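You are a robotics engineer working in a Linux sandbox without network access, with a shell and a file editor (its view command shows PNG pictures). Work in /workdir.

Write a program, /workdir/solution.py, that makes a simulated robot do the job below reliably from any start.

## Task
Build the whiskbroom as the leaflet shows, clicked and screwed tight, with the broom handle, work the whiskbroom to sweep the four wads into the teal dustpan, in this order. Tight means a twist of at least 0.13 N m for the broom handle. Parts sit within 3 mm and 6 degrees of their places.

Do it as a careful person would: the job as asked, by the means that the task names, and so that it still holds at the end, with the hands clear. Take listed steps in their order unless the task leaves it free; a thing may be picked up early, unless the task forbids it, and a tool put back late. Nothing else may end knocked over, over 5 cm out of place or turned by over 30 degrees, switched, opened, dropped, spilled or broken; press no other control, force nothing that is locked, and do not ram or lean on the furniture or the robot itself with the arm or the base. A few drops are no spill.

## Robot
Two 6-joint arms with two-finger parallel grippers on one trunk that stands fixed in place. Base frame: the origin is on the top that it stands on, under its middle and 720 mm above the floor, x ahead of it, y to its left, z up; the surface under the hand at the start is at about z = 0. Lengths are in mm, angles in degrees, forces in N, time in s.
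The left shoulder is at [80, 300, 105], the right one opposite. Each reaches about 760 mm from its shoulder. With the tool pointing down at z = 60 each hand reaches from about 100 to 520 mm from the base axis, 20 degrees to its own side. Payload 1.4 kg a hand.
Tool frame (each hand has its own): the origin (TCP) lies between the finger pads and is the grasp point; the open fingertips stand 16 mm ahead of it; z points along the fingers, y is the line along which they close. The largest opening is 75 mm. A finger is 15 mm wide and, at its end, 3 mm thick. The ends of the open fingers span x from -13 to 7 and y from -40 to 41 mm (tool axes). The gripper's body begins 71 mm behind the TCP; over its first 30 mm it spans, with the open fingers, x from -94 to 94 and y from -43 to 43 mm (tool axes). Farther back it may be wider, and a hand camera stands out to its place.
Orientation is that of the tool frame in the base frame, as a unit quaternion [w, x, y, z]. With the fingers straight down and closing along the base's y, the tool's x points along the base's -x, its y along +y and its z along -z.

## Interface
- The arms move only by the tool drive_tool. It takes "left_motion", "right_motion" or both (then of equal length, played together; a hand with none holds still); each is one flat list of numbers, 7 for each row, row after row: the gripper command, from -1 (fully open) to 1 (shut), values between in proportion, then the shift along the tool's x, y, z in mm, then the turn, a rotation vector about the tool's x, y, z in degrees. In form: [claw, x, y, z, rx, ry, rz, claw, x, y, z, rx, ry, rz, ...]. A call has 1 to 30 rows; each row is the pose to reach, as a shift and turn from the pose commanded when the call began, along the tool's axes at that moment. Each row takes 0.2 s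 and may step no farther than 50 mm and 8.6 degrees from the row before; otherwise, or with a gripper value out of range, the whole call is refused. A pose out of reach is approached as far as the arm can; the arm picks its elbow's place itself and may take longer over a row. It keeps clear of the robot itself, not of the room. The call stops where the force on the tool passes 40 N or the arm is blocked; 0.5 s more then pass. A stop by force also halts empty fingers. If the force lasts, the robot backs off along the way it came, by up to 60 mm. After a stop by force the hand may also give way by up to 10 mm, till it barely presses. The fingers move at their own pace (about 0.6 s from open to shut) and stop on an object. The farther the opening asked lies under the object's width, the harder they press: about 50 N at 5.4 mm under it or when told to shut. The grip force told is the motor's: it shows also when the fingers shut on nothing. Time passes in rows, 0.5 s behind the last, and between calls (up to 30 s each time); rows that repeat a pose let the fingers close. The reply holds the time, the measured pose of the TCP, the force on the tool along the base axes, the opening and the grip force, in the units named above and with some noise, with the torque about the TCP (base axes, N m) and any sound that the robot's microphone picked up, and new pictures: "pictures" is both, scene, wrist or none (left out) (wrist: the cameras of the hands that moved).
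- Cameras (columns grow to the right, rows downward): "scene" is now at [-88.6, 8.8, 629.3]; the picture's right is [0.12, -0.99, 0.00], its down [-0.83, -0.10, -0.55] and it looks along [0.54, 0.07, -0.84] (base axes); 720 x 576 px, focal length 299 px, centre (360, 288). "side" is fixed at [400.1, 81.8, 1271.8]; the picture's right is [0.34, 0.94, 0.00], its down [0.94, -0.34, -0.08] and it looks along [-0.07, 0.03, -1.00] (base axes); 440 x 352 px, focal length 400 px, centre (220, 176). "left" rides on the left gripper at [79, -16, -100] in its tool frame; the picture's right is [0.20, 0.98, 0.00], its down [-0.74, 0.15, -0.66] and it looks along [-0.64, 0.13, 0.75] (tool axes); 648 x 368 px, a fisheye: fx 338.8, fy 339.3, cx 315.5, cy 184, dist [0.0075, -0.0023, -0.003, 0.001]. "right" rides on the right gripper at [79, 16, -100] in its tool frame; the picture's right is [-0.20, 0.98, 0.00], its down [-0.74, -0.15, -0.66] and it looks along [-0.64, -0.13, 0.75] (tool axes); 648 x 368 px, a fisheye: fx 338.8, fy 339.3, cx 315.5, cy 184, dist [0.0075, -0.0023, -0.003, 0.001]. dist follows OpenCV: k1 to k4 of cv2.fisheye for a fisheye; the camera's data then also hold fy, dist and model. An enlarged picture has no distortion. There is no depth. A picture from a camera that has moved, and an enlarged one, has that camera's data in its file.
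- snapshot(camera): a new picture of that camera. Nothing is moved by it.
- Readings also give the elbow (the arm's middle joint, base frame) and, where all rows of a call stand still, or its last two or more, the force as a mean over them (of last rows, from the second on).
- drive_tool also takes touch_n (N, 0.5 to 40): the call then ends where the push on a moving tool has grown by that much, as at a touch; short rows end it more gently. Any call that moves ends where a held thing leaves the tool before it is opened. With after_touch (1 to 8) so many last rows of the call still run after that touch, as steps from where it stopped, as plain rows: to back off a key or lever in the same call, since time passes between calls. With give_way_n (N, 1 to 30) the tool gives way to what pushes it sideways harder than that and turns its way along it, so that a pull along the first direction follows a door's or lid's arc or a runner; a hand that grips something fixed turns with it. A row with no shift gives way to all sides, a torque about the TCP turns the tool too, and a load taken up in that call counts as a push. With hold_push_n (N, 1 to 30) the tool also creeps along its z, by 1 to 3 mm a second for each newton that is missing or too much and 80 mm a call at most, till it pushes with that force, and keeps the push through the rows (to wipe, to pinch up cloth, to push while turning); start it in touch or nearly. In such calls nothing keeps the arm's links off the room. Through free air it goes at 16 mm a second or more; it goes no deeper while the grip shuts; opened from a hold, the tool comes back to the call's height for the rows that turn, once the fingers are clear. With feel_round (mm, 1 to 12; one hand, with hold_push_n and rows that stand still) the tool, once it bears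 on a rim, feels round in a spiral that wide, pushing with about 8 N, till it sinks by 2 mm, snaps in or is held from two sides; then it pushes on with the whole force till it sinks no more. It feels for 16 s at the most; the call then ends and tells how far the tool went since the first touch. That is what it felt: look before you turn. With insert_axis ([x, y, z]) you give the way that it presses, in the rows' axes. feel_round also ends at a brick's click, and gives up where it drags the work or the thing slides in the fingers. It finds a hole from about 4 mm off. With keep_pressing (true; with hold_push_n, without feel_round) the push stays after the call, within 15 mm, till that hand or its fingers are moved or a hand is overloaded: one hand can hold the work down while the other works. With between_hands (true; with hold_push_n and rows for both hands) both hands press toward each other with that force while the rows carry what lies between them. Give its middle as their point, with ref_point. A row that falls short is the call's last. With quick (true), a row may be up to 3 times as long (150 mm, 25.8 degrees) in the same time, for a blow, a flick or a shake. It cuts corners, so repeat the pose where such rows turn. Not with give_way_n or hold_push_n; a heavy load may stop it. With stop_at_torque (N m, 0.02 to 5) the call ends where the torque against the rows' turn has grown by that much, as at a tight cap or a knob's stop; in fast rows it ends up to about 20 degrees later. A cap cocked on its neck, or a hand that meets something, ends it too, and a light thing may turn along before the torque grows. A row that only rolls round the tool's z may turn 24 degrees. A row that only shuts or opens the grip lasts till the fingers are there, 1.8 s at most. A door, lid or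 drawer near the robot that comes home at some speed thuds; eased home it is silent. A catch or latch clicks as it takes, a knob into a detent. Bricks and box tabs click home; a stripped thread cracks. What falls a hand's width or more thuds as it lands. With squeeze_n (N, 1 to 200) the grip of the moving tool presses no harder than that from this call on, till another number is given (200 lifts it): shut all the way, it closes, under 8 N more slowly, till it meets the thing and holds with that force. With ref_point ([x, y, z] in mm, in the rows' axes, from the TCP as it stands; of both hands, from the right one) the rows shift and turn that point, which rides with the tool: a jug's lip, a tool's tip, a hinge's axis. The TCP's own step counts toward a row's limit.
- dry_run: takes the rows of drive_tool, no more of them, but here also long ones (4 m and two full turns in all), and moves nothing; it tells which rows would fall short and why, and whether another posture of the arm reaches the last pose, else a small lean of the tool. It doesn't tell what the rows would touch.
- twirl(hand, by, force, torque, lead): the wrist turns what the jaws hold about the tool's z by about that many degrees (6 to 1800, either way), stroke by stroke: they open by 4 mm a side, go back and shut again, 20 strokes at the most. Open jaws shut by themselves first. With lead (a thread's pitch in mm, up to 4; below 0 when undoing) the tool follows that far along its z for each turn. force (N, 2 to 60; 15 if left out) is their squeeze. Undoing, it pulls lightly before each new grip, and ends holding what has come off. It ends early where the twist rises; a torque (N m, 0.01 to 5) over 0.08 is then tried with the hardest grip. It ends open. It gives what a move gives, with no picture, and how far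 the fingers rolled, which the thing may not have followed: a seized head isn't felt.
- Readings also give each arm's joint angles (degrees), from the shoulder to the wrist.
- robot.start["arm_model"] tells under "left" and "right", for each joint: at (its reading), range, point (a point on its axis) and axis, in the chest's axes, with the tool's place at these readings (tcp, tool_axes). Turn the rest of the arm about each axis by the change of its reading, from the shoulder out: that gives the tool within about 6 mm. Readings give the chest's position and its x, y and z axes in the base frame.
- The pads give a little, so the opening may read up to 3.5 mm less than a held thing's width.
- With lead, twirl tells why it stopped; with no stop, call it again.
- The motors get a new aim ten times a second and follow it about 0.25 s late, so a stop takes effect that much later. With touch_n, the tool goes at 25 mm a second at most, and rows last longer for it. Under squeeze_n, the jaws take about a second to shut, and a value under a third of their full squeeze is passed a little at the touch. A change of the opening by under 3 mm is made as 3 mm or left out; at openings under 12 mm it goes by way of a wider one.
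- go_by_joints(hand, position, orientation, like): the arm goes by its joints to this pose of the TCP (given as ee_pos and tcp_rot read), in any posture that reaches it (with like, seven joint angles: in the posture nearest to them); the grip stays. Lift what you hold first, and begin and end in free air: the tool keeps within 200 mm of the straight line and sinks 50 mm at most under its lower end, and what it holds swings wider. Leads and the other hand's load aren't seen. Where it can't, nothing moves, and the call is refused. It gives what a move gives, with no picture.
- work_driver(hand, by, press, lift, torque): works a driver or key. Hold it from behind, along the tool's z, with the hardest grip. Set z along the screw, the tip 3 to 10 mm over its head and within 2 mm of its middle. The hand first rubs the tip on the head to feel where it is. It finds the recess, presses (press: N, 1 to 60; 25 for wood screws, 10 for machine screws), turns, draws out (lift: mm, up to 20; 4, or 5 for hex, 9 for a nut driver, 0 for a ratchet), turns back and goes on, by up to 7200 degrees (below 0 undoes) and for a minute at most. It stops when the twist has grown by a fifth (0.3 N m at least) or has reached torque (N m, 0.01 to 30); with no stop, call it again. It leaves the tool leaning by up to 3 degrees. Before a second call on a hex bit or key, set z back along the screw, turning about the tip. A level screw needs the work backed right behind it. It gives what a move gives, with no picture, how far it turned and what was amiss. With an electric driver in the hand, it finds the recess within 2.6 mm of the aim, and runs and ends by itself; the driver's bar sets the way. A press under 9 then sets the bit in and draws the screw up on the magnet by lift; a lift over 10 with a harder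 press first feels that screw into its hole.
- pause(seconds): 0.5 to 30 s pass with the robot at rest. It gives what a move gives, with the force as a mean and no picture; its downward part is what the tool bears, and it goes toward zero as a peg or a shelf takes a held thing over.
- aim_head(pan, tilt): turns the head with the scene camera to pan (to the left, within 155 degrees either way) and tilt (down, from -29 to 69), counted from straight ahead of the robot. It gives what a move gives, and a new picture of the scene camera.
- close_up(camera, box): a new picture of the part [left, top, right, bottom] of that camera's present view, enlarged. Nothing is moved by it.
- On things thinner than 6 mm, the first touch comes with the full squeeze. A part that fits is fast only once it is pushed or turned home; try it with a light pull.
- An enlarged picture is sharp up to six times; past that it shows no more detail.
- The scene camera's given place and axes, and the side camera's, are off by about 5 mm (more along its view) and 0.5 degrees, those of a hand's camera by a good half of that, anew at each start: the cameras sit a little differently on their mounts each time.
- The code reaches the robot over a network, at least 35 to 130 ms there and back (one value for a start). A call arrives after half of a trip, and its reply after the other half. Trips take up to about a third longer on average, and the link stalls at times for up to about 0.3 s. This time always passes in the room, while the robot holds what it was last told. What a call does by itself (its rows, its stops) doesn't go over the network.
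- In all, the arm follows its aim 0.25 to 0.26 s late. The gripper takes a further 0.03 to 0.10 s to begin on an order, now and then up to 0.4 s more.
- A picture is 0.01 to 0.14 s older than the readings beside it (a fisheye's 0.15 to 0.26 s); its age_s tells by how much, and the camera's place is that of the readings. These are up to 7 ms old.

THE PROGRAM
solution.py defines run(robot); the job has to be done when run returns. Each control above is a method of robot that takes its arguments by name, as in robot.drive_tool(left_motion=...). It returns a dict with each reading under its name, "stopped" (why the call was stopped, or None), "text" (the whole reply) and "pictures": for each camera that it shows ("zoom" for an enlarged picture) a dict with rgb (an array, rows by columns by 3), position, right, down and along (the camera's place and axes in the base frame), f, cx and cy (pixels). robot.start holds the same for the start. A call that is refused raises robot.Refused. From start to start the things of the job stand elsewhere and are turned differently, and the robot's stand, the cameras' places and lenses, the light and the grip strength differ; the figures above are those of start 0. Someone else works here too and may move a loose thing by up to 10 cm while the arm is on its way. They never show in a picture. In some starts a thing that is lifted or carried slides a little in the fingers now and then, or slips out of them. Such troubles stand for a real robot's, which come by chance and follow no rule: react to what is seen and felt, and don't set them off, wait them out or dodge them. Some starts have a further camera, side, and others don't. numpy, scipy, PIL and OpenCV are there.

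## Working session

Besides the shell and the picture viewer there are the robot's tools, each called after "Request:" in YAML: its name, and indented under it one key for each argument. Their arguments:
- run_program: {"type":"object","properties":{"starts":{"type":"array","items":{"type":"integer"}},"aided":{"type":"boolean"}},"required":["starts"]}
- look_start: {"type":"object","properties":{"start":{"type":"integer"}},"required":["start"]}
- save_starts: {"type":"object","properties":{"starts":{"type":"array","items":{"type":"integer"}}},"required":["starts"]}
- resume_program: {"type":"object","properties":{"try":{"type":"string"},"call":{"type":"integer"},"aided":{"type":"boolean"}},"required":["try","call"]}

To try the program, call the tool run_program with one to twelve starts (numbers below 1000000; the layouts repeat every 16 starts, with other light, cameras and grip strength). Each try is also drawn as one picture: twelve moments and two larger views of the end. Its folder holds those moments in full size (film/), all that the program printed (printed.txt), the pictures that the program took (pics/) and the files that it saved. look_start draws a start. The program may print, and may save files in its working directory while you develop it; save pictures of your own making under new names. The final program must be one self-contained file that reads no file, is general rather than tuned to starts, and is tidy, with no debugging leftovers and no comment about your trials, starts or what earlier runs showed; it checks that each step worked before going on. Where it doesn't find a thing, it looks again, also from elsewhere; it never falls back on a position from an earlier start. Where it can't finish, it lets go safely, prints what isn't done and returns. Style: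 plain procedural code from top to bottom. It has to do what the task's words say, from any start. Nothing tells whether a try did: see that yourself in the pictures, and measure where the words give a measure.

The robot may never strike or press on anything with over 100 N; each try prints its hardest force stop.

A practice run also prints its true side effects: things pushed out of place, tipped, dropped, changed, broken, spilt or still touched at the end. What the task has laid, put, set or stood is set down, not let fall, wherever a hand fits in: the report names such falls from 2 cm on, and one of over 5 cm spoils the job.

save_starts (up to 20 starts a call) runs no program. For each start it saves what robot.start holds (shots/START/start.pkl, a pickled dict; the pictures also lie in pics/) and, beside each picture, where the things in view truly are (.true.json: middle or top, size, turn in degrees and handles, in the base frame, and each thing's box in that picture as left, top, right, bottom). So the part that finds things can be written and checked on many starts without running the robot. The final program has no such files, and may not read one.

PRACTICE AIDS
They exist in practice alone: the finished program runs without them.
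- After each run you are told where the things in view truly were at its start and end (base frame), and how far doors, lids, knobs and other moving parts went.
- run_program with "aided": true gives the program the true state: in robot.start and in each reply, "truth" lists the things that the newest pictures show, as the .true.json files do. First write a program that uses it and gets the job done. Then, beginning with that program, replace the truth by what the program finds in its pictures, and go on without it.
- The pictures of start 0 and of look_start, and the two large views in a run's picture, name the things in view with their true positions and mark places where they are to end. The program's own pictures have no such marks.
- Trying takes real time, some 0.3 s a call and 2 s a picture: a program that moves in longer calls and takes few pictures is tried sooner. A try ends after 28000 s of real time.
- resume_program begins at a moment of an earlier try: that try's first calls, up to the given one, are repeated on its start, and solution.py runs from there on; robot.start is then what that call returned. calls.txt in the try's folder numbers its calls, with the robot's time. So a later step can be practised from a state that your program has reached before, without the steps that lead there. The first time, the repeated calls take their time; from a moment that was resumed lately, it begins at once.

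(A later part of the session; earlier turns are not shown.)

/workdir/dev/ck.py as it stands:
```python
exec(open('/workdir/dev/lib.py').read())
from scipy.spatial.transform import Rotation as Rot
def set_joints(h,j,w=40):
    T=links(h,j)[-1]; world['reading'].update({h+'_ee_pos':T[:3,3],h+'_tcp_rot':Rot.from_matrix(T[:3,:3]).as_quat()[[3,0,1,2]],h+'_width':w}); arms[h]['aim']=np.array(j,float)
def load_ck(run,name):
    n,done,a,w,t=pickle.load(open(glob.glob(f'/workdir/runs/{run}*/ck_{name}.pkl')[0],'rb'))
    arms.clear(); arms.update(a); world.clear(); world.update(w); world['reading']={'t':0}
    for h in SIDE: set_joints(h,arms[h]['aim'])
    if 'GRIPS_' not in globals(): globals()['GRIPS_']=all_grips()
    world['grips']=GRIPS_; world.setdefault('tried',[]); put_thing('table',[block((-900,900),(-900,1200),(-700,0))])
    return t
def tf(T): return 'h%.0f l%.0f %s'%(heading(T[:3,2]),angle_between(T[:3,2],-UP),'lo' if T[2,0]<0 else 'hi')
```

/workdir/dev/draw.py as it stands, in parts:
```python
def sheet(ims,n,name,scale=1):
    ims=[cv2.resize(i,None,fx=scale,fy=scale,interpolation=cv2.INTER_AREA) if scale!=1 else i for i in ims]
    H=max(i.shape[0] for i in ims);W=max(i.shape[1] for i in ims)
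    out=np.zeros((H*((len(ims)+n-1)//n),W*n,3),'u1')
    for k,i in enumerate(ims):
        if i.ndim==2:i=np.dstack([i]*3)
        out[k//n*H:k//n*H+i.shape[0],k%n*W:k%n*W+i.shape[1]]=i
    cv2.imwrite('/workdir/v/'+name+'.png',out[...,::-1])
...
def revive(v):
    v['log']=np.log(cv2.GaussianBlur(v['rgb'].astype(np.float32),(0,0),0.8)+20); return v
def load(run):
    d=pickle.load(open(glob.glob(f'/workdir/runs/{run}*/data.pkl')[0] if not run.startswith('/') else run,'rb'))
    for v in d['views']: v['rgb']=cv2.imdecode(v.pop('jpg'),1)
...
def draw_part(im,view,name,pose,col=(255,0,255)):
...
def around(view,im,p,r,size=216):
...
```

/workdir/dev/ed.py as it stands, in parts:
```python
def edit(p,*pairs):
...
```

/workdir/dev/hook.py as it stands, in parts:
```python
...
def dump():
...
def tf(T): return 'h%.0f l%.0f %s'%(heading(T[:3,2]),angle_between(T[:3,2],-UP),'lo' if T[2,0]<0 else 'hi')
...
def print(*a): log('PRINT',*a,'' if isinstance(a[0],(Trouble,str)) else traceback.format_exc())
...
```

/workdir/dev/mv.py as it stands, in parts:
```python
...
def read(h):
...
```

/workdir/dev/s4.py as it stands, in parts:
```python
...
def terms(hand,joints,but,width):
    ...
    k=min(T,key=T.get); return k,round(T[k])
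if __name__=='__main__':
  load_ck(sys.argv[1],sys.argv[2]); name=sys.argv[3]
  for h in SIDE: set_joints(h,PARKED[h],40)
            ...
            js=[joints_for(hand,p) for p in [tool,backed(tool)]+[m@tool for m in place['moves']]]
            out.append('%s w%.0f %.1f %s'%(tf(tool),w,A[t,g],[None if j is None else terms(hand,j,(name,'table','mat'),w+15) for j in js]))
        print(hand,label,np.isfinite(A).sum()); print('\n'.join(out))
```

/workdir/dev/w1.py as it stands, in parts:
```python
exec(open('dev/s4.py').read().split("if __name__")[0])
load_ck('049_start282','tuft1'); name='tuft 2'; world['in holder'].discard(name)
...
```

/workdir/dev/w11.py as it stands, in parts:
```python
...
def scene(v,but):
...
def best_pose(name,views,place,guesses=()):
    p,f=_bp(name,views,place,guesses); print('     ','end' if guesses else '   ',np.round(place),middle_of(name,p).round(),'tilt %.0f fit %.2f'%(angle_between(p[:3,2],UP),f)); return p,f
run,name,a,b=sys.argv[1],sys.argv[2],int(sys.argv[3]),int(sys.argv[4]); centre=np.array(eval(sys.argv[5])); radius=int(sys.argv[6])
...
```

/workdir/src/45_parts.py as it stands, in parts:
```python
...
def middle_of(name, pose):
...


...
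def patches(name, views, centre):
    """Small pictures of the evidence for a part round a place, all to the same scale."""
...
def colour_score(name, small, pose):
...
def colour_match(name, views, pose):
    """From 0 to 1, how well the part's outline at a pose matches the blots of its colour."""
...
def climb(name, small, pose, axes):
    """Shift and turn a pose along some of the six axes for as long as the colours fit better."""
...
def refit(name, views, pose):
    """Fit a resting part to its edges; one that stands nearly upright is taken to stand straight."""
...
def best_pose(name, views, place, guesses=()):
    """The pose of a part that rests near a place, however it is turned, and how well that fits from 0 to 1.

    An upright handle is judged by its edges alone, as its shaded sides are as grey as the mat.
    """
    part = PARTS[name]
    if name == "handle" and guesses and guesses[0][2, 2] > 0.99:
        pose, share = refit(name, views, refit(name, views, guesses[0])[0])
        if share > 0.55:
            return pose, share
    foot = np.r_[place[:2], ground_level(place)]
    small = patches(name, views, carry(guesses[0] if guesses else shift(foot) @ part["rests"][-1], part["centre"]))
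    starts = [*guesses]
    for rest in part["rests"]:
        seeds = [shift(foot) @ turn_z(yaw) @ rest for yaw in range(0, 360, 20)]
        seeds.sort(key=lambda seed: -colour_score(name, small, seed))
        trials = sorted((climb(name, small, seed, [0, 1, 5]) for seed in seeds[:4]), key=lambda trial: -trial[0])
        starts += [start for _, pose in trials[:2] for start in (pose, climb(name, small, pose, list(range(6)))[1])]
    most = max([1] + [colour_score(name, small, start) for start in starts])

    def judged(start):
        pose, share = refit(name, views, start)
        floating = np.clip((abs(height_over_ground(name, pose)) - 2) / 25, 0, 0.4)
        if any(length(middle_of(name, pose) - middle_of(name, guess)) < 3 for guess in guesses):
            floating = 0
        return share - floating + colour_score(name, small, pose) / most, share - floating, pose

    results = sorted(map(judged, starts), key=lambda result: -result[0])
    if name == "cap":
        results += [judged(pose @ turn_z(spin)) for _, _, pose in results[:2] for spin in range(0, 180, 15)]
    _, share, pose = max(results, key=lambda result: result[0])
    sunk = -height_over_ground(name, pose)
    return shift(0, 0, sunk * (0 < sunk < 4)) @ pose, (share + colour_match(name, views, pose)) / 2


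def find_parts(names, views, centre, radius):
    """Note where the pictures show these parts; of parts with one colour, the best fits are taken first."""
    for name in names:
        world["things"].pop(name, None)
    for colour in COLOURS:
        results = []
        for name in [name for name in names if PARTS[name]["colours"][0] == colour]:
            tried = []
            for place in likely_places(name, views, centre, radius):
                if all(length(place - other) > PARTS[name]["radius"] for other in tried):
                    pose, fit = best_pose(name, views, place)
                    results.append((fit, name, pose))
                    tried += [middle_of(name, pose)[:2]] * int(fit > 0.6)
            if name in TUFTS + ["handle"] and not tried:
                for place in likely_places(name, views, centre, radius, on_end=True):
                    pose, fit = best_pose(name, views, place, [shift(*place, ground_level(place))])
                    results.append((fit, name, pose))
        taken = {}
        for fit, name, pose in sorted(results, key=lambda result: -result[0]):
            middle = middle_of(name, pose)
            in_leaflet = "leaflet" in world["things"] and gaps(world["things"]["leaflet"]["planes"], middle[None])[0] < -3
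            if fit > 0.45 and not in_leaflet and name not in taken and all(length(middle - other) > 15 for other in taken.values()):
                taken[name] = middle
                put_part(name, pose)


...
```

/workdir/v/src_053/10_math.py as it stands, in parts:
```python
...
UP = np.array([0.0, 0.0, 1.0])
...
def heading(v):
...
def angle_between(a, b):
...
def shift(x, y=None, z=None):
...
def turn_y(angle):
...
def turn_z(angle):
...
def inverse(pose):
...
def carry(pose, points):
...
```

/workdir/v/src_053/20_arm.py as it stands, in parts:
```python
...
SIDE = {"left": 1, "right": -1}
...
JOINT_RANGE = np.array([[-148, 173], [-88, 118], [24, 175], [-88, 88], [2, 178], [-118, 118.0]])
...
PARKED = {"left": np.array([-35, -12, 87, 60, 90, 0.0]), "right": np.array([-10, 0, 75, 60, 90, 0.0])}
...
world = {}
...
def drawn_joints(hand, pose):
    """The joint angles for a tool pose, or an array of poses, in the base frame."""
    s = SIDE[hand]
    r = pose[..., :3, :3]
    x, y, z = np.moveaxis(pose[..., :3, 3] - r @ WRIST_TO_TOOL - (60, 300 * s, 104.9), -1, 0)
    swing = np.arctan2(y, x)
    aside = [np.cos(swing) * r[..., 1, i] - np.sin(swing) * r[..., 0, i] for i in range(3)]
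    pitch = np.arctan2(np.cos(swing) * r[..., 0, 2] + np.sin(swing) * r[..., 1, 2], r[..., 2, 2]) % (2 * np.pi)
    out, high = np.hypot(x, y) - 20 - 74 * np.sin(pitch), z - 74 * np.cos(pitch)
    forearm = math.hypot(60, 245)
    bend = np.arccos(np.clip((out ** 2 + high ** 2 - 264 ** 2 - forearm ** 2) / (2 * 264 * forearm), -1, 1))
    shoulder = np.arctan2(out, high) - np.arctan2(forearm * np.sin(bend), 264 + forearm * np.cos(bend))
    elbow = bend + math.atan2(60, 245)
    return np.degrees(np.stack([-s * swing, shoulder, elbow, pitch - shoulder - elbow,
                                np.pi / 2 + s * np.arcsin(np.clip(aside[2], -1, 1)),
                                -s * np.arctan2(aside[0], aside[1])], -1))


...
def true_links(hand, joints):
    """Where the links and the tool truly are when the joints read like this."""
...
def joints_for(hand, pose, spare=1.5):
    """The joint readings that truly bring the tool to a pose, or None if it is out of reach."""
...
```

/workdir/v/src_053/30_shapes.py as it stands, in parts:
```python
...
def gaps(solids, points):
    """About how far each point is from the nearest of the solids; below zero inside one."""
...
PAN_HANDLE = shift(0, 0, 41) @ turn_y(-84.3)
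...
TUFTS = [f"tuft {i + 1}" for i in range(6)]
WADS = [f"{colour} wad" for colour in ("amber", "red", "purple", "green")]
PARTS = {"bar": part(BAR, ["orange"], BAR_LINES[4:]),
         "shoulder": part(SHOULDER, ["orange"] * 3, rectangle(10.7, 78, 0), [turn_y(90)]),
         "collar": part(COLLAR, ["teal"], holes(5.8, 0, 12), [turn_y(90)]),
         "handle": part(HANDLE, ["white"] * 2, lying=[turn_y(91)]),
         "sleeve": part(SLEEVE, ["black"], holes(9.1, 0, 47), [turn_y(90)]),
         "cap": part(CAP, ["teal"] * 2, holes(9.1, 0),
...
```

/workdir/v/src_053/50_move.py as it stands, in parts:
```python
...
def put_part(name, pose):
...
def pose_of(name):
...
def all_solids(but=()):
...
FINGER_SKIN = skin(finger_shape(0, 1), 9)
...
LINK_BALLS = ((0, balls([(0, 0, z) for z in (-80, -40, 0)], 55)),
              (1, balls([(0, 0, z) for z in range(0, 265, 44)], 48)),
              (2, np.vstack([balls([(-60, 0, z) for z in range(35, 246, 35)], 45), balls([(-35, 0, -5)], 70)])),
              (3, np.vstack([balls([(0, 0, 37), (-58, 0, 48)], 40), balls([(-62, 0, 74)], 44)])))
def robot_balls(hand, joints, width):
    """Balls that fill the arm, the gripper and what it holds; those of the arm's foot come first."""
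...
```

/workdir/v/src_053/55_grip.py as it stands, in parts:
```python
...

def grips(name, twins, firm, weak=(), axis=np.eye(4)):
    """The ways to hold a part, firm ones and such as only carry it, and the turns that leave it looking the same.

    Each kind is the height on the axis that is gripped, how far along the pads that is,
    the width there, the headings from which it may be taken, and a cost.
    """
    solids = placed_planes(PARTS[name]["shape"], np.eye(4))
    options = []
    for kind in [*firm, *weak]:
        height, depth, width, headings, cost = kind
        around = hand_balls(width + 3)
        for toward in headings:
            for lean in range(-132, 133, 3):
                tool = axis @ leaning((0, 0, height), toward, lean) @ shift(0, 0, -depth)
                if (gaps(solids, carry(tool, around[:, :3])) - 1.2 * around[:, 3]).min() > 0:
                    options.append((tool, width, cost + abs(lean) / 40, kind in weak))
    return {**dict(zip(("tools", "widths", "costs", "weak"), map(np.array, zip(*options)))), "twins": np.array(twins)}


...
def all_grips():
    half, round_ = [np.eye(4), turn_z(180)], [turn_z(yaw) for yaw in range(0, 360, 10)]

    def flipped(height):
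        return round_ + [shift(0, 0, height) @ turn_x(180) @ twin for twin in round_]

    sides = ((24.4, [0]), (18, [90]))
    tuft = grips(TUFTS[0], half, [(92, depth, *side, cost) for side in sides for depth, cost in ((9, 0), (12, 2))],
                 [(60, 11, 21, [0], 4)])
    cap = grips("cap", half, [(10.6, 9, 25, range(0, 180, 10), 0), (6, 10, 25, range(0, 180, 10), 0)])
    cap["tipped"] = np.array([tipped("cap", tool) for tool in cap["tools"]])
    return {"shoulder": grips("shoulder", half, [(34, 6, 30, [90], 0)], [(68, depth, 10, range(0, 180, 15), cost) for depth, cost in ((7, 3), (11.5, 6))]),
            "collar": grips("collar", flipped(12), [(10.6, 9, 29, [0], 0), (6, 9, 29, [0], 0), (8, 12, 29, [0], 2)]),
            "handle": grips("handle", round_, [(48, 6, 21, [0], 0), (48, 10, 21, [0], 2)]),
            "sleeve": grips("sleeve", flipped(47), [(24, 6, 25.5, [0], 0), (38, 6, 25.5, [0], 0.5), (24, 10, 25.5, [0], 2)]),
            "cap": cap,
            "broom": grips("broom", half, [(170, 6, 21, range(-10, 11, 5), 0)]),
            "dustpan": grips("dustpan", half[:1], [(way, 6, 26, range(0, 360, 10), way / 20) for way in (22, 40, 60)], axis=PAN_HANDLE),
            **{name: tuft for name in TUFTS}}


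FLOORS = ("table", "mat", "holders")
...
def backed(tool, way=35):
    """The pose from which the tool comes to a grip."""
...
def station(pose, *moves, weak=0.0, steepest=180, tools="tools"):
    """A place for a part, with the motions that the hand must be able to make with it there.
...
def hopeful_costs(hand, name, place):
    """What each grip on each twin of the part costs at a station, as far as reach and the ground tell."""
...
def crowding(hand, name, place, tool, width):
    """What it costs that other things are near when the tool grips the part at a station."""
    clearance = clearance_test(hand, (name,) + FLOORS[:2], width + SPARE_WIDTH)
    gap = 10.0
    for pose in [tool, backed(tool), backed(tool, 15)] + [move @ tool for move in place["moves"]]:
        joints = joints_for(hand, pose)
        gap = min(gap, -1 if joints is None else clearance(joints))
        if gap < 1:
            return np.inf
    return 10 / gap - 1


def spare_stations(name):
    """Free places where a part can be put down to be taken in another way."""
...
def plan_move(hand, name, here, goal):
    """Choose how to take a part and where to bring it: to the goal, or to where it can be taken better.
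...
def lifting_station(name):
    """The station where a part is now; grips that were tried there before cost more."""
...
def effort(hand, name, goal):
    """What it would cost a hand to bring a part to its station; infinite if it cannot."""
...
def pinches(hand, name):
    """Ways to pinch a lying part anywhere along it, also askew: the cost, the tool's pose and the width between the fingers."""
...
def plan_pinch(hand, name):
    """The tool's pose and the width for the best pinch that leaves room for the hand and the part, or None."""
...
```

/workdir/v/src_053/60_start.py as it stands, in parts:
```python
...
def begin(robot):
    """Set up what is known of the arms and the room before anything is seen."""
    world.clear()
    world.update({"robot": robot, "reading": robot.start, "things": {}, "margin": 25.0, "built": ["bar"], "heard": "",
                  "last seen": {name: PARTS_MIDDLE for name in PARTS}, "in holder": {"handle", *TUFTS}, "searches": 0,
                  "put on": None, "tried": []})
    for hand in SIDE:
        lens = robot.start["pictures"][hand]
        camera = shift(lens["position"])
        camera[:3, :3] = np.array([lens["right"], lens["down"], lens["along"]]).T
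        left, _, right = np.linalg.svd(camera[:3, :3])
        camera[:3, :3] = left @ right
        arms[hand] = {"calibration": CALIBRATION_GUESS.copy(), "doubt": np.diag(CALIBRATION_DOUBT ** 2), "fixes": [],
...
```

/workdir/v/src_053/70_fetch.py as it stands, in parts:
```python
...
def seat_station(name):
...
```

```bash
cd /workdir && grep -B3 -A3 'search tuft 5' runs/053_start267/log.txt | cut -c1-160; cat > dev/w12.py <<'EOF'
exec(open('dev/w11.py').read().split("run,name,a,b")[0])
V=load('053_start263')
for ns in ((684,688),(684,688,692),(737,741),(762,766),(748,753,757)):
    G=[revive(next(v for v in V if v['n']==n)) for n in ns]; g=G[-1]['things'].get('handle',shift(-123,-38,9.3)); scene(G[0],'handle')
    print(ns,g[:3,3].round(),refit('handle',G,g)[1]); best_pose('handle',G,g[:3,3],[g])
V=load('053_start259'); G=[revive(next(v for v in V if v['n']==n)) for n in (640,644,648)]; scene(G[0],'handle')
for d in ((0,0),(3,3),(-3,3),(-3,-3)):
    p,s=refit('handle',G,shift(-26+d[0],-118+d[1],9.3)); p2,s2=refit('handle',G,p); print(p[:3,3].round(1),round(s,2),p2[:3,3].round(1),round(s2,2))
EOF
cat > dev/w13.py <<'EOF'
exec(open('dev/s4.py').read().split("\nif __name__")[0])
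V=load('053_start267'); P=next(v['things']['shoulder'] for v in V if v['n']>547 and 'shoulder' in v['things']) if any(v['n']>547 and 'shoulder' in v['things'] for v in V) else None
if P is None:
    G=[revive(v) for v in V if 532<v['n']<=546 and v['f']>400]; world['things'].pop('shoulder',None); P=best_pose('shoulder',G[:3],(-112,-26))[0]
load_ck('053_start267','tuft 6'); name='shoulder'; put_part(name,P); world['in holder'].discard(name); pickle.dump(P,open('/tmp/P267.pkl','wb'))
for h in SIDE: set_joints(h,PARKED[h],40)
ways=world['grips'][name]; print(pose_of(name).round(2))
for hand in SIDE:
    here=lifting_station(name); A=hopeful_costs(hand,name,here); out=[]
    for k in np.argsort(A,axis=None)[:8]:
        t,g=np.unravel_index(k,A.shape)
        if np.isinf(A[t,g]): break
        tool=here['pose']@ways['twins'][t]@ways['tools'][g]; w=ways['widths'][g]
        js=[joints_for(hand,p) for p in [tool,backed(tool)]+[m@tool for m in here['moves']]]
        out.append('%s w%.0f %.1f %s'%(tf(tool),w,A[t,g],[None if j is None else terms(hand,j,(name,'table','mat'),w+15) for j in js]))
    print(hand,np.isfinite(A).sum(),effort(hand,name,seat_station(name)),len(list(pinches(hand,name)))); print('\n'.join(out))
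print(len(spare_stations(name)))
EOF
(python dev/w12.py > /tmp/o1 2>&1 & python dev/w13.py > /tmp/o2 2>&1 & wait); cat /tmp/o1 /tmp/o2
```

```text
[418 t=762 cpu=181] best_pose tuft 5 (array([ 91.7, 204.3,  41. ]), 'tilt', 46, 'yaw', 0, np.float64(0.02))
[418 t=762 cpu=183] best_pose tuft 5 (array([178.5, 102.9,  12.2]), 'tilt', 90, 'yaw', -164, np.float64(0.2))
[431 t=787 cpu=190] best_pose tuft 5 (array([ 17.1, 130.2,   8.9]), 'tilt', 0, 'yaw', -30, np.float64(0.46))
[431 t=787 cpu=190] search tuft 5 
[431 t=787 cpu=190] plan_move left tuft 5 ('h-30 l45 lo', np.float64(24.4), array([ 0., 38., 35.]), np.True_)
[439 t=800 cpu=195] best_pose tuft 5 (array([ 15. , 129.7,   9.5]), 'tilt', 0, 'yaw', -3, np.float64(0.76))
[439 t=800 cpu=195] plan_move left tuft 5 ('h-3 l45 lo', np.float64(24.4), array([ 0., 38., 35.]), np.True_)
(684, 688) [-125.  -40.    9.] 0.7692307692307693
      end [-125.  -40.    9.] [-126.  -41.   67.] tilt 0 fit 0.76
(684, 688, 692) [-126.  -41.    9.] 0.7368421052631579
      end [-126.  -41.    9.] [-126.  -41.   67.] tilt 0 fit 0.73
(737, 741) [-125.  -40.    9.] 0.6666666666666666
      end [-125.  -40.    9.] [-124.  -40.   67.] tilt 0 fit 0.73
(762, 766) [-124.  -40.    9.] 0.6804733727810651
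      end [-124.  -40.    9.] [-124.  -40.   67.] tilt 0 fit 0.62
(748, 753, 757) [-123.  -38.    9.] 0.695
      end [-123.  -38.    9.] [-124.  -40.   67.] tilt 0 fit 0.70
[ -26.3 -117.9    9.5] 0.49 [ -26.3 -117.9    9.4] 0.51
[ -23.8 -117.9    5.6] 0.25 [ -26.3 -117.9    9.5] 0.46
[ -26.2 -118.1    9. ] 0.37 [ -26.3 -117.9    9.4] 0.5
[ -26.3 -117.9    9.5] 0.48 [ -26.3 -117.9    9.4] 0.5
Traceback (most recent call last):
  File "/workdir/dev/w13.py", line 5, in <module>
    load_ck('053_start267','tuft 6'); name='shoulder'; put_part(name,P); world['in holder'].discard(name); pickle.dump(P,open('/tmp/P267.pkl','wb'))
    ~~~~~~~^^^^^^^^^^^^^^^^^^^^^^^^^
  File "<string>", line 6, in load_ck
IndexError: list index out of range
```

```bash
cd /workdir && ls runs/053_start267/*.pkl; cat > dev/w14.py <<'EOF'
exec(open('dev/w11.py').read().split("run,name,a,b")[0])
V=load('053_start267'); G=[revive(next(v for v in V if v['n']==n)) for n in (246,250,254)]; name='tuft 5'; scene(G[0],name)
true=shift(15,129.7,9.5)@turn_z(-3); small=patches(name,G,middle_of(name,true)); print(len(small),colour_score(name,small,true),colour_match(name,G,true),refit(name,G,true)[1])
s,p=climb(name,small,shift(7,126,9.3),[0,1,5]); print(s,p[:3,3],heading(p[:3,0]))
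ims=[]
for v in G:
    im=v['rgb'].copy(); draw_part(im,v,name,true); ims.append(around(v,im,middle_of(name,true),70,400))
sheet(ims,3,'a',1)
EOF
python dev/w14.py; sed -i "s/load_ck('053_start267','tuft 6')/load_ck('053_start267','tuft*6')/" dev/w13.py; python dev/w13.py
```

```text
runs/053_start267/ck_ready.pkl
runs/053_start267/ck_tuft1.pkl
runs/053_start267/ck_tuft2.pkl
runs/053_start267/ck_tuft3.pkl
runs/053_start267/ck_tuft4.pkl
runs/053_start267/ck_tuft5.pkl
runs/053_start267/ck_tuft6.pkl
runs/053_start267/data.pkl
3 -107.93906866993221 0.4399717491450047 0.7019230769230769
-52.90311759710313 [ 15.95 128.98   9.3 ] -2.4
[[ -0.98  -0.19   0.   -74.53]
 [  0.19  -0.98  -0.   -32.69]
 [  0.    -0.     1.    10.91]
 [  0.     0.     0.     1.  ]]
left 547 8.404897183791837 297
h-41 l45 lo w10 0.5 [('bar', 40), ('bar', 51), ('bar', 43)]
h-41 l45 lo w10 0.5 [('bar', 38), ('bar', 48), ('bar', 41)]
h-41 l42 lo w10 0.5 [('bar', 36), ('bar', 47), ('bar', 41)]
h-41 l42 lo w10 0.5 [('bar', 38), ('bar', 49), ('bar', 43)]
h-41 l39 lo w10 0.6 [('bar', 34), ('bar', 45), ('bar', 41)]
h-41 l39 lo w10 0.6 [('bar', 36), ('bar', 47), ('bar', 43)]
h-41 l48 lo w10 0.6 [('bar', 41), ('bar', 53), ('bar', 44)]
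h-41 l48 lo w10 0.6 [('bar', 38), ('bar', 50), ('bar', 41)]
right 649 8.747228692572223 503
h34 l39 lo w10 0.7 [('posts', 32), ('posts', 42), ('posts', 38)]
h34 l39 lo w10 0.7 [('posts', 31), ('posts', 39), ('posts', 38)]
h34 l36 lo w10 0.7 [('posts', 30), ('posts', 38), ('posts', 37)]
h34 l36 lo w10 0.7 [('posts', 31), ('posts', 40), ('posts', 38)]
h34 l42 lo w10 0.7 [('posts', 33), ('posts', 43), ('posts', 38)]
h34 l33 lo w10 0.7 [('posts', 30), ('posts', 37), ('posts', 37)]
h34 l42 lo w10 0.7 [('posts', 31), ('posts', 41), ('posts', 38)]
h34 l33 lo w10 0.7 [('posts', 30), ('posts', 39), ('posts', 38)]
60
```

View /workdir/v/a.png

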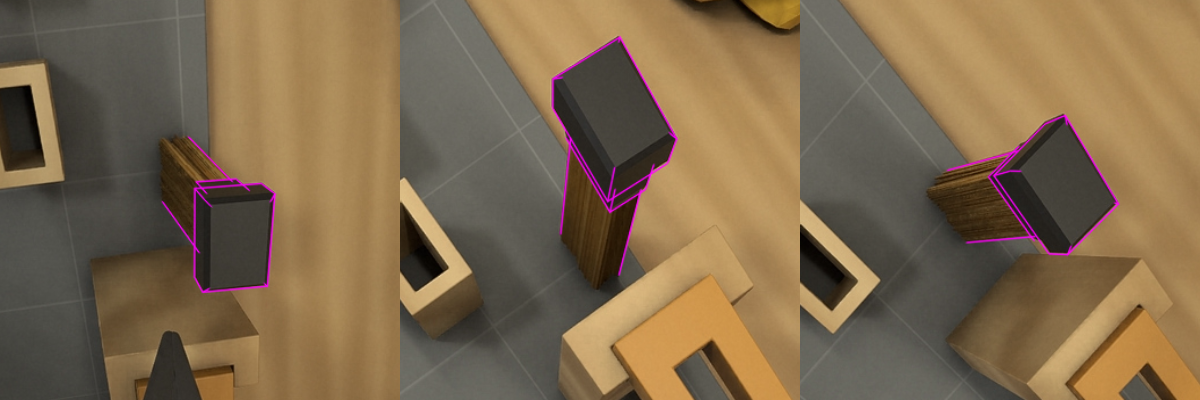

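```bash
cd /workdir && cat > /tmp/e1.py <<'EOF'
exec(open('/workdir/dev/ed.py').read())
edit('45_parts.py','''
    An upright handle is judged by its edges alone, as its shaded sides are as grey as the mat.
    """
    part = PARTS[name]
    if name == "handle" and guesses and guesses[0][2, 2] > 0.99:
        pose, share = refit(name, views, refit(name, views, guesses[0])[0])
        if share > 0.55:
            return pose, share
''','''
    A tall part on end may be judged by its edges alone, as its shaded sides show little of its colour.
    """
    part = PARTS[name]
''','''    def judged(start):
''','''    def on_end(pose):
        return name in TALL and pose[2, 2] > 0.99

    def judged(start):
''','''        return share - floating + colour_score(name, small, pose) / most, share - floating, pose
''','''        by_colour = colour_score(name, small, pose) / most
        return share - floating + (max(by_colour, 1.5 * share) if on_end(pose) else by_colour), share - floating, pose
''','''    return shift(0, 0, sunk * (0 < sunk < 4)) @ pose, (share + colour_match(name, views, pose)) / 2
''','''    return shift(0, 0, sunk * (0 < sunk < 4)) @ pose, (share + max(colour_match(name, views, pose), share * on_end(pose))) / 2
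''','if name in TUFTS + ["handle"] and not tried:','if name in TALL and not tried:')
edit('30_shapes.py','''WADS = [''','''TALL = TUFTS + ["handle"]
WADS = [''')
EOF
python /tmp/e1.py; cat > /tmp/t.sh <<'EOF'
cd /workdir
(python dev/w11.py 053_start269 'tuft 5' 226 240 '(14,135)' 140 > /tmp/o1 2>&1 & python dev/w11.py 053_start269 'tuft 5' 241 252 '(14,135)' 250 > /tmp/o2 2>&1 & wait); (python dev/w11.py 053_start267 'tuft 5' 242 256 '(15,128)' 140 > /tmp/o3 2>&1 & python dev/w11.py 053_start259 handle 637 650 '(-29,-112)' 140 > /tmp/o4 2>&1 & wait); (python dev/w11.py 053_start263 handle 743 758 '(-125,-40)' 140 > /tmp/o5 2>&1 & python dev/w12.py > /tmp/o6 2>&1 & wait); cat /tmp/o[1-6] | grep -v '^          '
EOF
bash /tmp/t.sh; python dev/sv.py 053_start267 532 546 0.6 3 raw wide
```

```text
053_start269 [(230, 513), (234, 496), (239, 546)]
      end [  0. 127.] [ 13. 135.  58.] tilt 0 fit 0.62
  -> [ 13. 135.  58.] 9s
053_start269 [(243, 343), (247, 336), (251, 371)]
      end [  4. 131.] [ 13. 135.  58.] tilt 0 fit 0.53
      end [ 40. 329.] [ 40. 329.  49.] tilt 0 fit 0.05
  -> [ 13. 135.  58.] 11s
053_start267 [(246, 494), (250, 529), (254, 512)]
      end [  7. 126.] [ 15. 130.  58.] tilt 0 fit 0.70
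      end [-23.  72.] [10. 12. 21.] tilt 90 fit 0.23
  -> [ 15. 130.  58.] 9s
053_start259 [(640, 477), (644, 500), (648, 477)]
      end [ -25. -120.] [ -26. -118.   67.] tilt 0 fit 0.51
      end [ 35. -78.] [  97. -120.   11.] tilt 92 fit 0.32
  -> [ -26. -118.   67.] 6s
053_start263 [(748, 479), (753, 493), (757, 510)]
  -> [-124.  -40.   67.] 2s
(684, 688) [-125.  -40.    9.] 0.7692307692307693
      end [-125.  -40.    9.] [-126.  -41.   67.] tilt 0 fit 0.79
(684, 688, 692) [-126.  -41.    9.] 0.7368421052631579
      end [-126.  -41.    9.] [-126.  -41.   67.] tilt 0 fit 0.74
(737, 741) [-125.  -40.    9.] 0.6666666666666666
      end [-125.  -40.    9.] [-124.  -40.   67.] tilt 0 fit 0.67
(762, 766) [-124.  -40.    9.] 0.6804733727810651
      end [-124.  -40.    9.] [-124.  -40.   67.] tilt 0 fit 0.68
(748, 753, 757) [-123.  -38.    9.] 0.695
      end [-123.  -38.    9.] [-124.  -40.   67.] tilt 0 fit 0.69
[ -26.3 -117.9    9.5] 0.49 [ -26.3 -117.9    9.4] 0.51
[ -23.8 -117.9    5.6] 0.25 [ -26.3 -117.9    9.5] 0.46
[ -26.2 -118.1    9. ] 0.37 [ -26.3 -117.9    9.4] 0.5
[ -26.3 -117.9    9.5] 0.48 [ -26.3 -117.9    9.4] 0.5
6
```

View /workdir/v/a.png

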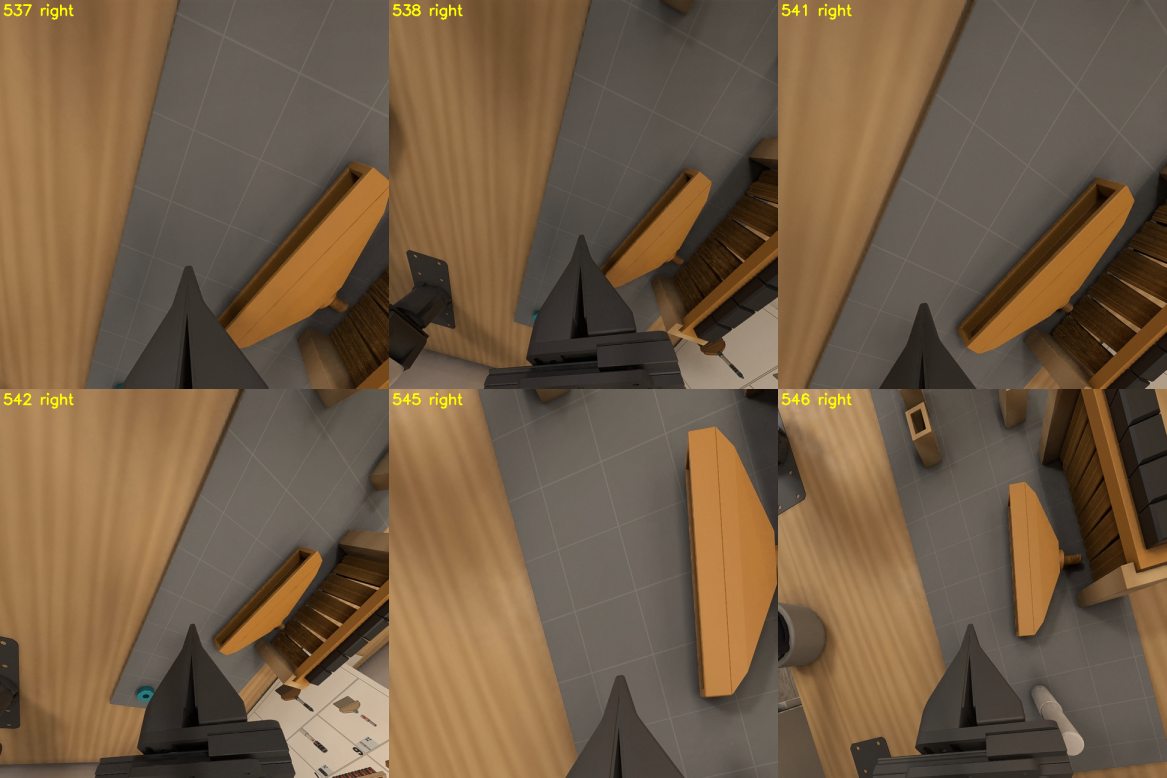

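```bash
cd /workdir && grep -n 'def leaning' -A6 src/*.py && cat > /tmp/e1.py <<'EOF'
exec(open('/workdir/dev/ed.py').read())
edit('55_grip.py','def grips(name, twins, firm, weak=(), axis=np.eye(4)):','def grips(name, twins, firm, weak=()):',
'''    Each kind is the height on the axis that is gripped, how far along the pads that is,
    the width there, the headings from which it may be taken, and a cost.
''','''    Each kind is the height on the axis that is gripped, how far along the pads that is, the width there,
    the headings from which it may be taken, a cost, and that axis if it is not the part's own.
''','''    for kind in [*firm, *weak]:
        height, depth, width, headings, cost = kind
''','''    for i, kind in enumerate([*firm, *weak]):
        height, depth, width, headings, cost, axis = (*kind, np.eye(4))[:6]
''','kind in weak))','i >= len(firm)))',
'''    return {"shoulder": grips("shoulder", half, [(34, 6, 30, [90], 0)], [(68, depth, 10, range(0, 180, 15), cost) for depth, cost in ((7, 3), (11.5, 6))]),
''','''    by_stud = [(68, depth, 10, range(0, 180, 15), cost) for depth, cost in ((7, 3), (11.5, 6))]
    by_wing = [(2, 6, 40, [90, 270], 9, shift(0, y, 20) @ turn_y(90) @ turn_z(180)) for y in (-44, 44)]
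    return {"shoulder": grips("shoulder", half, [(34, 6, 30, [90], 0)], by_stud + by_wing),
''','''[(way, 6, 26, range(0, 360, 10), way / 20) for way in (22, 40, 60)], axis=PAN_HANDLE),''','''[(way, 6, 26, range(0, 360, 10), way / 20, PAN_HANDLE) for way in (22, 40, 60)]),''',
'''    """What it costs that other things are near when the tool grips the part at a station."""
''','''    """What it costs that other things are near when the tool grips the part at a station; none may be between the fingers."""
    between = np.vstack([FINGER_SKIN * (1, 0, 1) + (0, y, 0) for y in np.linspace(-width / 2, width / 2, 5)])
    if "tried" in place and gaps(all_solids((name,) + FLOORS[:2]), carry(tool, between)).min() < 0:
        return np.inf
''')
EOF
python /tmp/e1.py; cat > dev/w13.py <<'EOF'
exec(open('dev/s4.py').read().split("\nif __name__")[0])
def chain(name):
    for step in range(4):
        for h in SIDE: set_joints(h,PARKED[h],40)
        t=time.time(); E={h:effort(h,name,seat_station(name)) for h in SIDE}; h=min(E,key=E.get)
        if np.isinf(E[h]): print('   none; pinch',[plan_pinch(h,name) is not None for h in SIDE]); return
        tool,w,pose,at_goal,c=plan_move(h,name,lifting_station(name),seat_station(name))
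        print('  ',h,tf(tool),'w',w,'at',carry(inverse(pose_of(name)),tool[:3,3]).round(),'->',middle_of(name,pose).round(),'tilt %.0f'%angle_between(pose[:3,2],UP),at_goal,round(c),'%.0fs'%(time.time()-t))
        if at_goal: return
        put_part(name,pose)
if __name__=='__main__':
    load_ck('053_start267','tuft6'); name='shoulder'; W=world['grips'][name]; print(len(W['tools']),(W['widths']==40).sum())
    print('as it stood'); chain(name)
    for yaw in (-5,20): 
        P=shift(-88.5,-30.1,24.4)@turn_z(yaw)@turn_y(90); put_part(name,P); world['in holder'].discard(name); print('lying',yaw); chain(name)
    load_ck('053_start261','tuft2'); V=load('053_start261'); P=next(v['things']['tuft 3'] for v in V if v['n']>161 and 'tuft 3' in v['things']); load_ck('053_start261','tuft2')
    name='tuft 3'; put_part(name,P); world['in holder'].discard(name); print('261'); chain(name)
EOF
python dev/w13.py; sed -n '/search tuft 2/,/pick_out/p' runs/053_start259/log.txt | grep -v get_clear | cut -c1-330
```

```text
src/10_math.py:124:def leaning(point, toward, lean):
src/10_math.py-125-    """A tool pose with level jaws that leans from straight down toward a heading.
src/10_math.py-126-
src/10_math.py-127-    With a lean above zero the camera is on the lower side.
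src/10_math.py-128-    """
src/10_math.py-129-    return shift(point) @ turn_z(toward) @ turn_y(180 - lean)
src/10_math.py-130-
1817 210
as it stood
   right h-28 l16 lo w 10 at [-7.  0. 69.] -> [-125.  -40.   24.] tilt 90 False 28 3s
   right h-30 l21 hi w 10 at [-7.  0. 71.] -> [ -0.   0. 139.] tilt 0 True 12 0s
lying -5
   none; pinch [False, False]
lying 20
   left h-70 l27 lo w 40 at [-7. 47. 20.] -> [-125.   50.   24.] tilt 90 False 33 6s
   left h85 l0 lo w 10 at [-7.  0. 68.] -> [ -0.  -0. 139.] tilt 0 True 12 0s
261
   left h1 l29 lo w 21.0 at [-11.   0.  59.] -> [-125.   50.   17.] tilt 88 False 26 2s
   left h60 l1 hi w 24.4 at [-9.  0. 92.] -> [  0. -64.  84.] tilt 0 True 8 1s
[172 t=338 cpu=91] search tuft 2 
[182 t=361 cpu=97] best_pose tuft 2 (array([-133.6, -265.4,   21.2]), 'tilt', 89, 'yaw', 133, np.float64(0.62))
[187 t=373 cpu=101] best_pose tuft 2 (array([-133.4, -265.2,   21.1]), 'tilt', 89, 'yaw', 133, np.float64(0.6))
[192 t=387 cpu=106] best_pose tuft 2 (array([-133.6, -265.7,   21.1]), 'tilt', 89, 'yaw', 133, np.float64(0.61))
[199 t=405 cpu=108] KEY stops so far 1, the hardest at 47 N
[199 t=405 cpu=108] KEY stopped in row 3 (right hand) the force on the tool passed its limit at 47 N (the readings are from after the stop); the commanded pose is now the measured one
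[199 t=405 cpu=108] STOP stopped in row 3 (right hand): the force on the tool passed its limit at 47 N (the readings are from after the [array([  7., -24., 163., -12.,  61., -17.])]
[199 t=405 cpu=108] PRINT the right arm did not get through: stopped in row 3 (right hand): the force on the tool passed its limit at 47 N (the readings are from after the stop); the commanded pose is now the measured one 
[212 t=433 cpu=114] best_pose tuft 2 (array([-133.8, -265. ,   21.4]), 'tilt', 89, 'yaw', 133, np.float64(0.62))
[216 t=440 cpu=118] best_pose tuft 2 (array([-132.8, -265. ,   21.2]), 'tilt', 90, 'yaw', 133, np.float64(0.59))
[220 t=448 cpu=123] best_pose tuft 2 (array([-133.1, -265.1,   21.1]), 'tilt', 90, 'yaw', 133, np.float64(0.55))
[226 t=467 cpu=126] STOP stopped in row 3 (right hand): the force on the tool passed its limit at 53 N (the readings are from after the [array([ -5., -38., 167.,   3.,  53., -25.])]
[226 t=467 cpu=126] PRINT the right arm did not get through: stopped in row 3 (right hand): the force on the tool passed its limit at 53 N (the readings are from after the stop); the commanded pose is now the measured one 
[239 t=492 cpu=133] best_pose tuft 2 (array([-133. , -265.4,   21.1]), 'tilt', 89, 'yaw', 133, np.float64(0.65))
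[243 t=502 cpu=137] best_pose tuft 2 (array([-133.1, -265.6,   21.1]), 'tilt', 89, 'yaw', 133, np.float64(0.63))
[247 t=514 cpu=142] best_pose tuft 2 (array([-133.6, -265.6,   21.1]), 'tilt', 89, 'yaw', 133, np.float64(0.61))
[254 t=529 cpu=144] settle 1 [-0.8  0.6 -0.2] [ 0.1  0.  -0.1]
[255 t=530 cpu=144] take right tuft 2 [0.0, 10.2]
[260 t=545 cpu=145] check_hold [  4.4  -2.5  -3.   -9.9 -17.4   0.2] at [-161.1  -21.2   38.8] share 0.33 [-1.0]
[264 t=553 cpu=145] set_down right 
[264 t=553 cpu=145] put_aside right None
[264 t=553 cpu=145] pick_out tuft 2 None
```

```bash
cd /workdir && grep 'plan_move.*shoulder' runs/053_start267/log.txt | head -5 | cut -c1-150; cat > dev/w15.py <<'EOF'
exec(open('dev/w13.py').read().split("\nif __name__")[0])
load_ck('053_start259','tuft1')
for h in SIDE: set_joints(h,PARKED[h],40)
print(JOINT_RANGE.round().tolist())
for j in ([7,-24,163,-12,61,-17],[-5,-38,167,3,53,-25]):
    j=np.array(j,float); print(terms('right',j,(),40), true_links('right',j)[-1][:3,3].round())
load_ck('053_start267','tuft6'); name='shoulder'; ways=world['grips'][name]
for h in SIDE: set_joints(h,PARKED[h],40)
P=shift(-88.5,-30.1,24.4)@turn_z(-5)@turn_y(90); put_part(name,P); world['in holder'].discard(name)
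for hand in SIDE:
    here=lifting_station(name); A=hopeful_costs(hand,name,here); A[:,ways['widths']!=40]=np.inf; out=[]
    for k in np.argsort(A,axis=None)[:60:4]:
        t,g=np.unravel_index(k,A.shape)
        if np.isinf(A[t,g]): break
        tool=here['pose']@ways['twins'][t]@ways['tools'][g]; w=ways['widths'][g]
        js=[joints_for(hand,p) for p in [tool,backed(tool)]+[m@tool for m in here['moves']]]
        out.append('%s y%.0f %.1f %s'%(tf(tool),tool[1,3],A[t,g],[None if j is None else terms(hand,j,(name,'table','mat'),w+15) for j in js]))
    print(hand,np.isfinite(A).sum()); print('\n'.join(out))
EOF
python dev/w15.py; grep -n 'def ease' -A12 src/*.py; grep -n 'def wrist_reach' -A8 src/*.py
```

```text
[510 t=921 cpu=207] plan_move right shoulder ('h-28 l16 lo', np.int64(10), array([-92., -59.,  24.]), np.False_)
[518 t=939 cpu=213] plan_move right shoulder ('h-30 l16 lo', np.int64(10), array([-92., -59.,  24.]), np.False_)
[[-148.0, 173.0], [-88.0, 118.0], [24.0, 175.0], [-88.0, 88.0], [2.0, 178.0], [-118.0, 118.0]]
('table', -6) [-103. -239.   30.]
('table', -6) [-138. -277.   28.]
left 37
h-95 l15 lo y14 2.0 [('bar', -5), ('bar', 3), ('bar', 6)]
h-95 l9 lo y13 2.1 [('bar', -3), ('bar', 5), ('bar', 7)]
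h-95 l27 lo y-73 2.2 [('posts', 0), ('posts', 7), ('posts', 8)]
h-95 l39 lo y-72 2.3 [('posts', 2), ('bar', 3), ('bar', 8)]
h-95 l21 lo y-74 2.5 [('posts', 0), ('posts', 7), ('posts', 8)]
h-95 l0 lo y12 4.0 [('posts', -2), ('bar', 6), ('bar', 7)]
h-95 l33 hi y15 5.6 [('posts', -12), ('posts', -8), ('posts', -8)]
h-95 l21 hi y14 7.0 [('posts', -12), ('posts', -6), ('posts', -5)]
h-95 l18 hi y14 8.3 [('posts', -12), ('posts', -8), ('bar', -4)]
h-95 l51 lo y17 11.2 [('bar', -4), ('bar', -4), ('tuft 6', -2)]
right 38
h85 l12 lo y-77 1.6 [('handle', -19), ('posts', 6), ('posts', 8)]
h85 l6 lo y-76 1.7 [('handle', -7), ('posts', 7), ('posts', 8)]
h85 l18 lo y10 1.7 [('bar', -3), ('bar', 5), ('bar', 7)]
h85 l3 lo y-76 1.8 [('bar', -2), ('posts', 6), ('posts', 8)]
h85 l30 lo y-79 1.9 [('handle', -15), ('handle', -7), ('handle', -12)]
h-12 l0 lo y-76 2.0 [('bar', -3), ('posts', 6), ('posts', 9)]
h85 l39 lo y-79 2.2 [('handle', -13), ('handle', -12), ('handle', -13)]
h85 l45 lo y-80 2.8 [('handle', -15), ('handle', -10), ('handle', -12)]
h85 l33 hi y-79 7.4 [('handle', -26), ('handle', -23), ('handle', -18)]
h85 l39 hi y-79 9.5 [('handle', -28), ('handle', -28), ('handle', -21)]
src/20_arm.py:127:def ease(joints):
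src/20_arm.py-128-    """Like the joints' room, but the elbow counts by the reach that it has left."""
src/20_arm.py-129-    left = 129 * (np.cos(np.radians(5.1)) - np.cos(np.radians(joints[..., 2] - 13.8) / 2))
src/20_arm.py-130-    return np.minimum(joint_room(joints), 2 * left)
src/20_arm.py-131-
src/20_arm.py-132-
src/20_arm.py-133-def wrist_reach(joints):
src/20_arm.py-134-    """How far the wrist is ahead of the first joint's axis; behind it, the robot would take another posture."""
src/20_arm.py-135-    upper, fore, wrist = np.radians(np.cumsum(joints[1:4]))
src/20_arm.py-136-    return 20 + 264 * math.sin(upper) + 245 * math.sin(fore) - 60 * math.cos(fore) + 74 * math.sin(wrist)
src/20_arm.py-137-
src/20_arm.py-138-
src/20_arm.py-139-def read_pose(hand):
src/20_arm.py:133:def wrist_reach(joints):
src/20_arm.py-134-    """How far the wrist is ahead of the first joint's axis; behind it, the robot would take another posture."""
src/20_arm.py-135-    upper, fore, wrist = np.radians(np.cumsum(joints[1:4]))
src/20_arm.py-136-    return 20 + 264 * math.sin(upper) + 245 * math.sin(fore) - 60 * math.cos(fore) + 74 * math.sin(wrist)
src/20_arm.py-137-
src/20_arm.py-138-
src/20_arm.py-139-def read_pose(hand):
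src/20_arm.py-140-    """The tool's pose in the base frame as the motors tell it."""
src/20_arm.py-141-    reading = world["reading"]
```

```bash
cd /workdir && cat > dev/w15.py <<'EOF'
exec(open('dev/w13.py').read().split("\nif __name__")[0])
load_ck('053_start259','tuft1')
for h in SIDE: set_joints(h,PARKED[h],40)
ac=sum(len(g) for _,g in LINK_BALLS); print(ac,[len(g) for _,g in LINK_BALLS])
for j in ([7,-24,163,-12,61,-17],[-5,-38,167,3,53,-25]):
    j=np.array(j,float); own=robot_balls('right',j,40); z=own[:,2]-own[:,3]; k=np.argsort(z)[:4]; print(k,own[k].round(),tf(true_links('right',j)[-1]))
    print(terms('right',j,('table','mat'),40))
P=None
V=load('053_start259'); P=next(v['things']['tuft 2'] for v in V if v['n']>193 and 'tuft 2' in v['things']); load_ck('053_start259','tuft1')
for h in SIDE: set_joints(h,PARKED[h],40)
name='tuft 2'; put_part(name,P); world['in holder'].discard(name); print(middle_of(name,P).round(),[effort(h,name,seat_station(name)) for h in SIDE])
for i in range(3):
    tool,w=plan_pinch('right',name); j=joints_for('right',tool); world['tried'].append(tool); own=robot_balls('right',j,w+15); z=own[:,2]-own[:,3]; k=np.argsort(z)[:2]
    print(tf(tool),j.round(),k,own[k].round(),z[k].round())
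EOF
python dev/w15.py
```

```text
21 [3, 7, 8, 3]
[  0  21   1 246] [[-365. -344.   22.   55.]
 [-217. -317.   15.   21.]
 [-365. -344.   62.   55.]
 [ -81. -250.   16.    0.]] h42 l58 lo
('posts', 1)
[  0  21   1 246] [[-365. -344.   22.   55.]
 [-255. -351.   15.   21.]
 [-365. -344.   62.   55.]
 [-116. -288.   14.    0.]] h41 l57 lo
('posts', 9)
[ -98. -232.   22.] [inf, inf]
h43 l60 lo [  8. -21. 164. -18.  60. -17.] [ 0 21] [[-365. -344.   22.   55.]
 [-209. -313.    7.   21.]] [-33. -14.]
h43 l60 lo [ -4. -36. 169.  -3.  50. -26.] [ 0 21] [[-365. -344.   22.   55.]
 [-247. -348.    6.   21.]] [-33. -15.]
h43 l36 lo [  9. -22. 149.  23.  70. -25.] [0 1] [[-365. -344.   22.   55.]
 [-365. -344.   62.   55.]] [-33.   7.]
```

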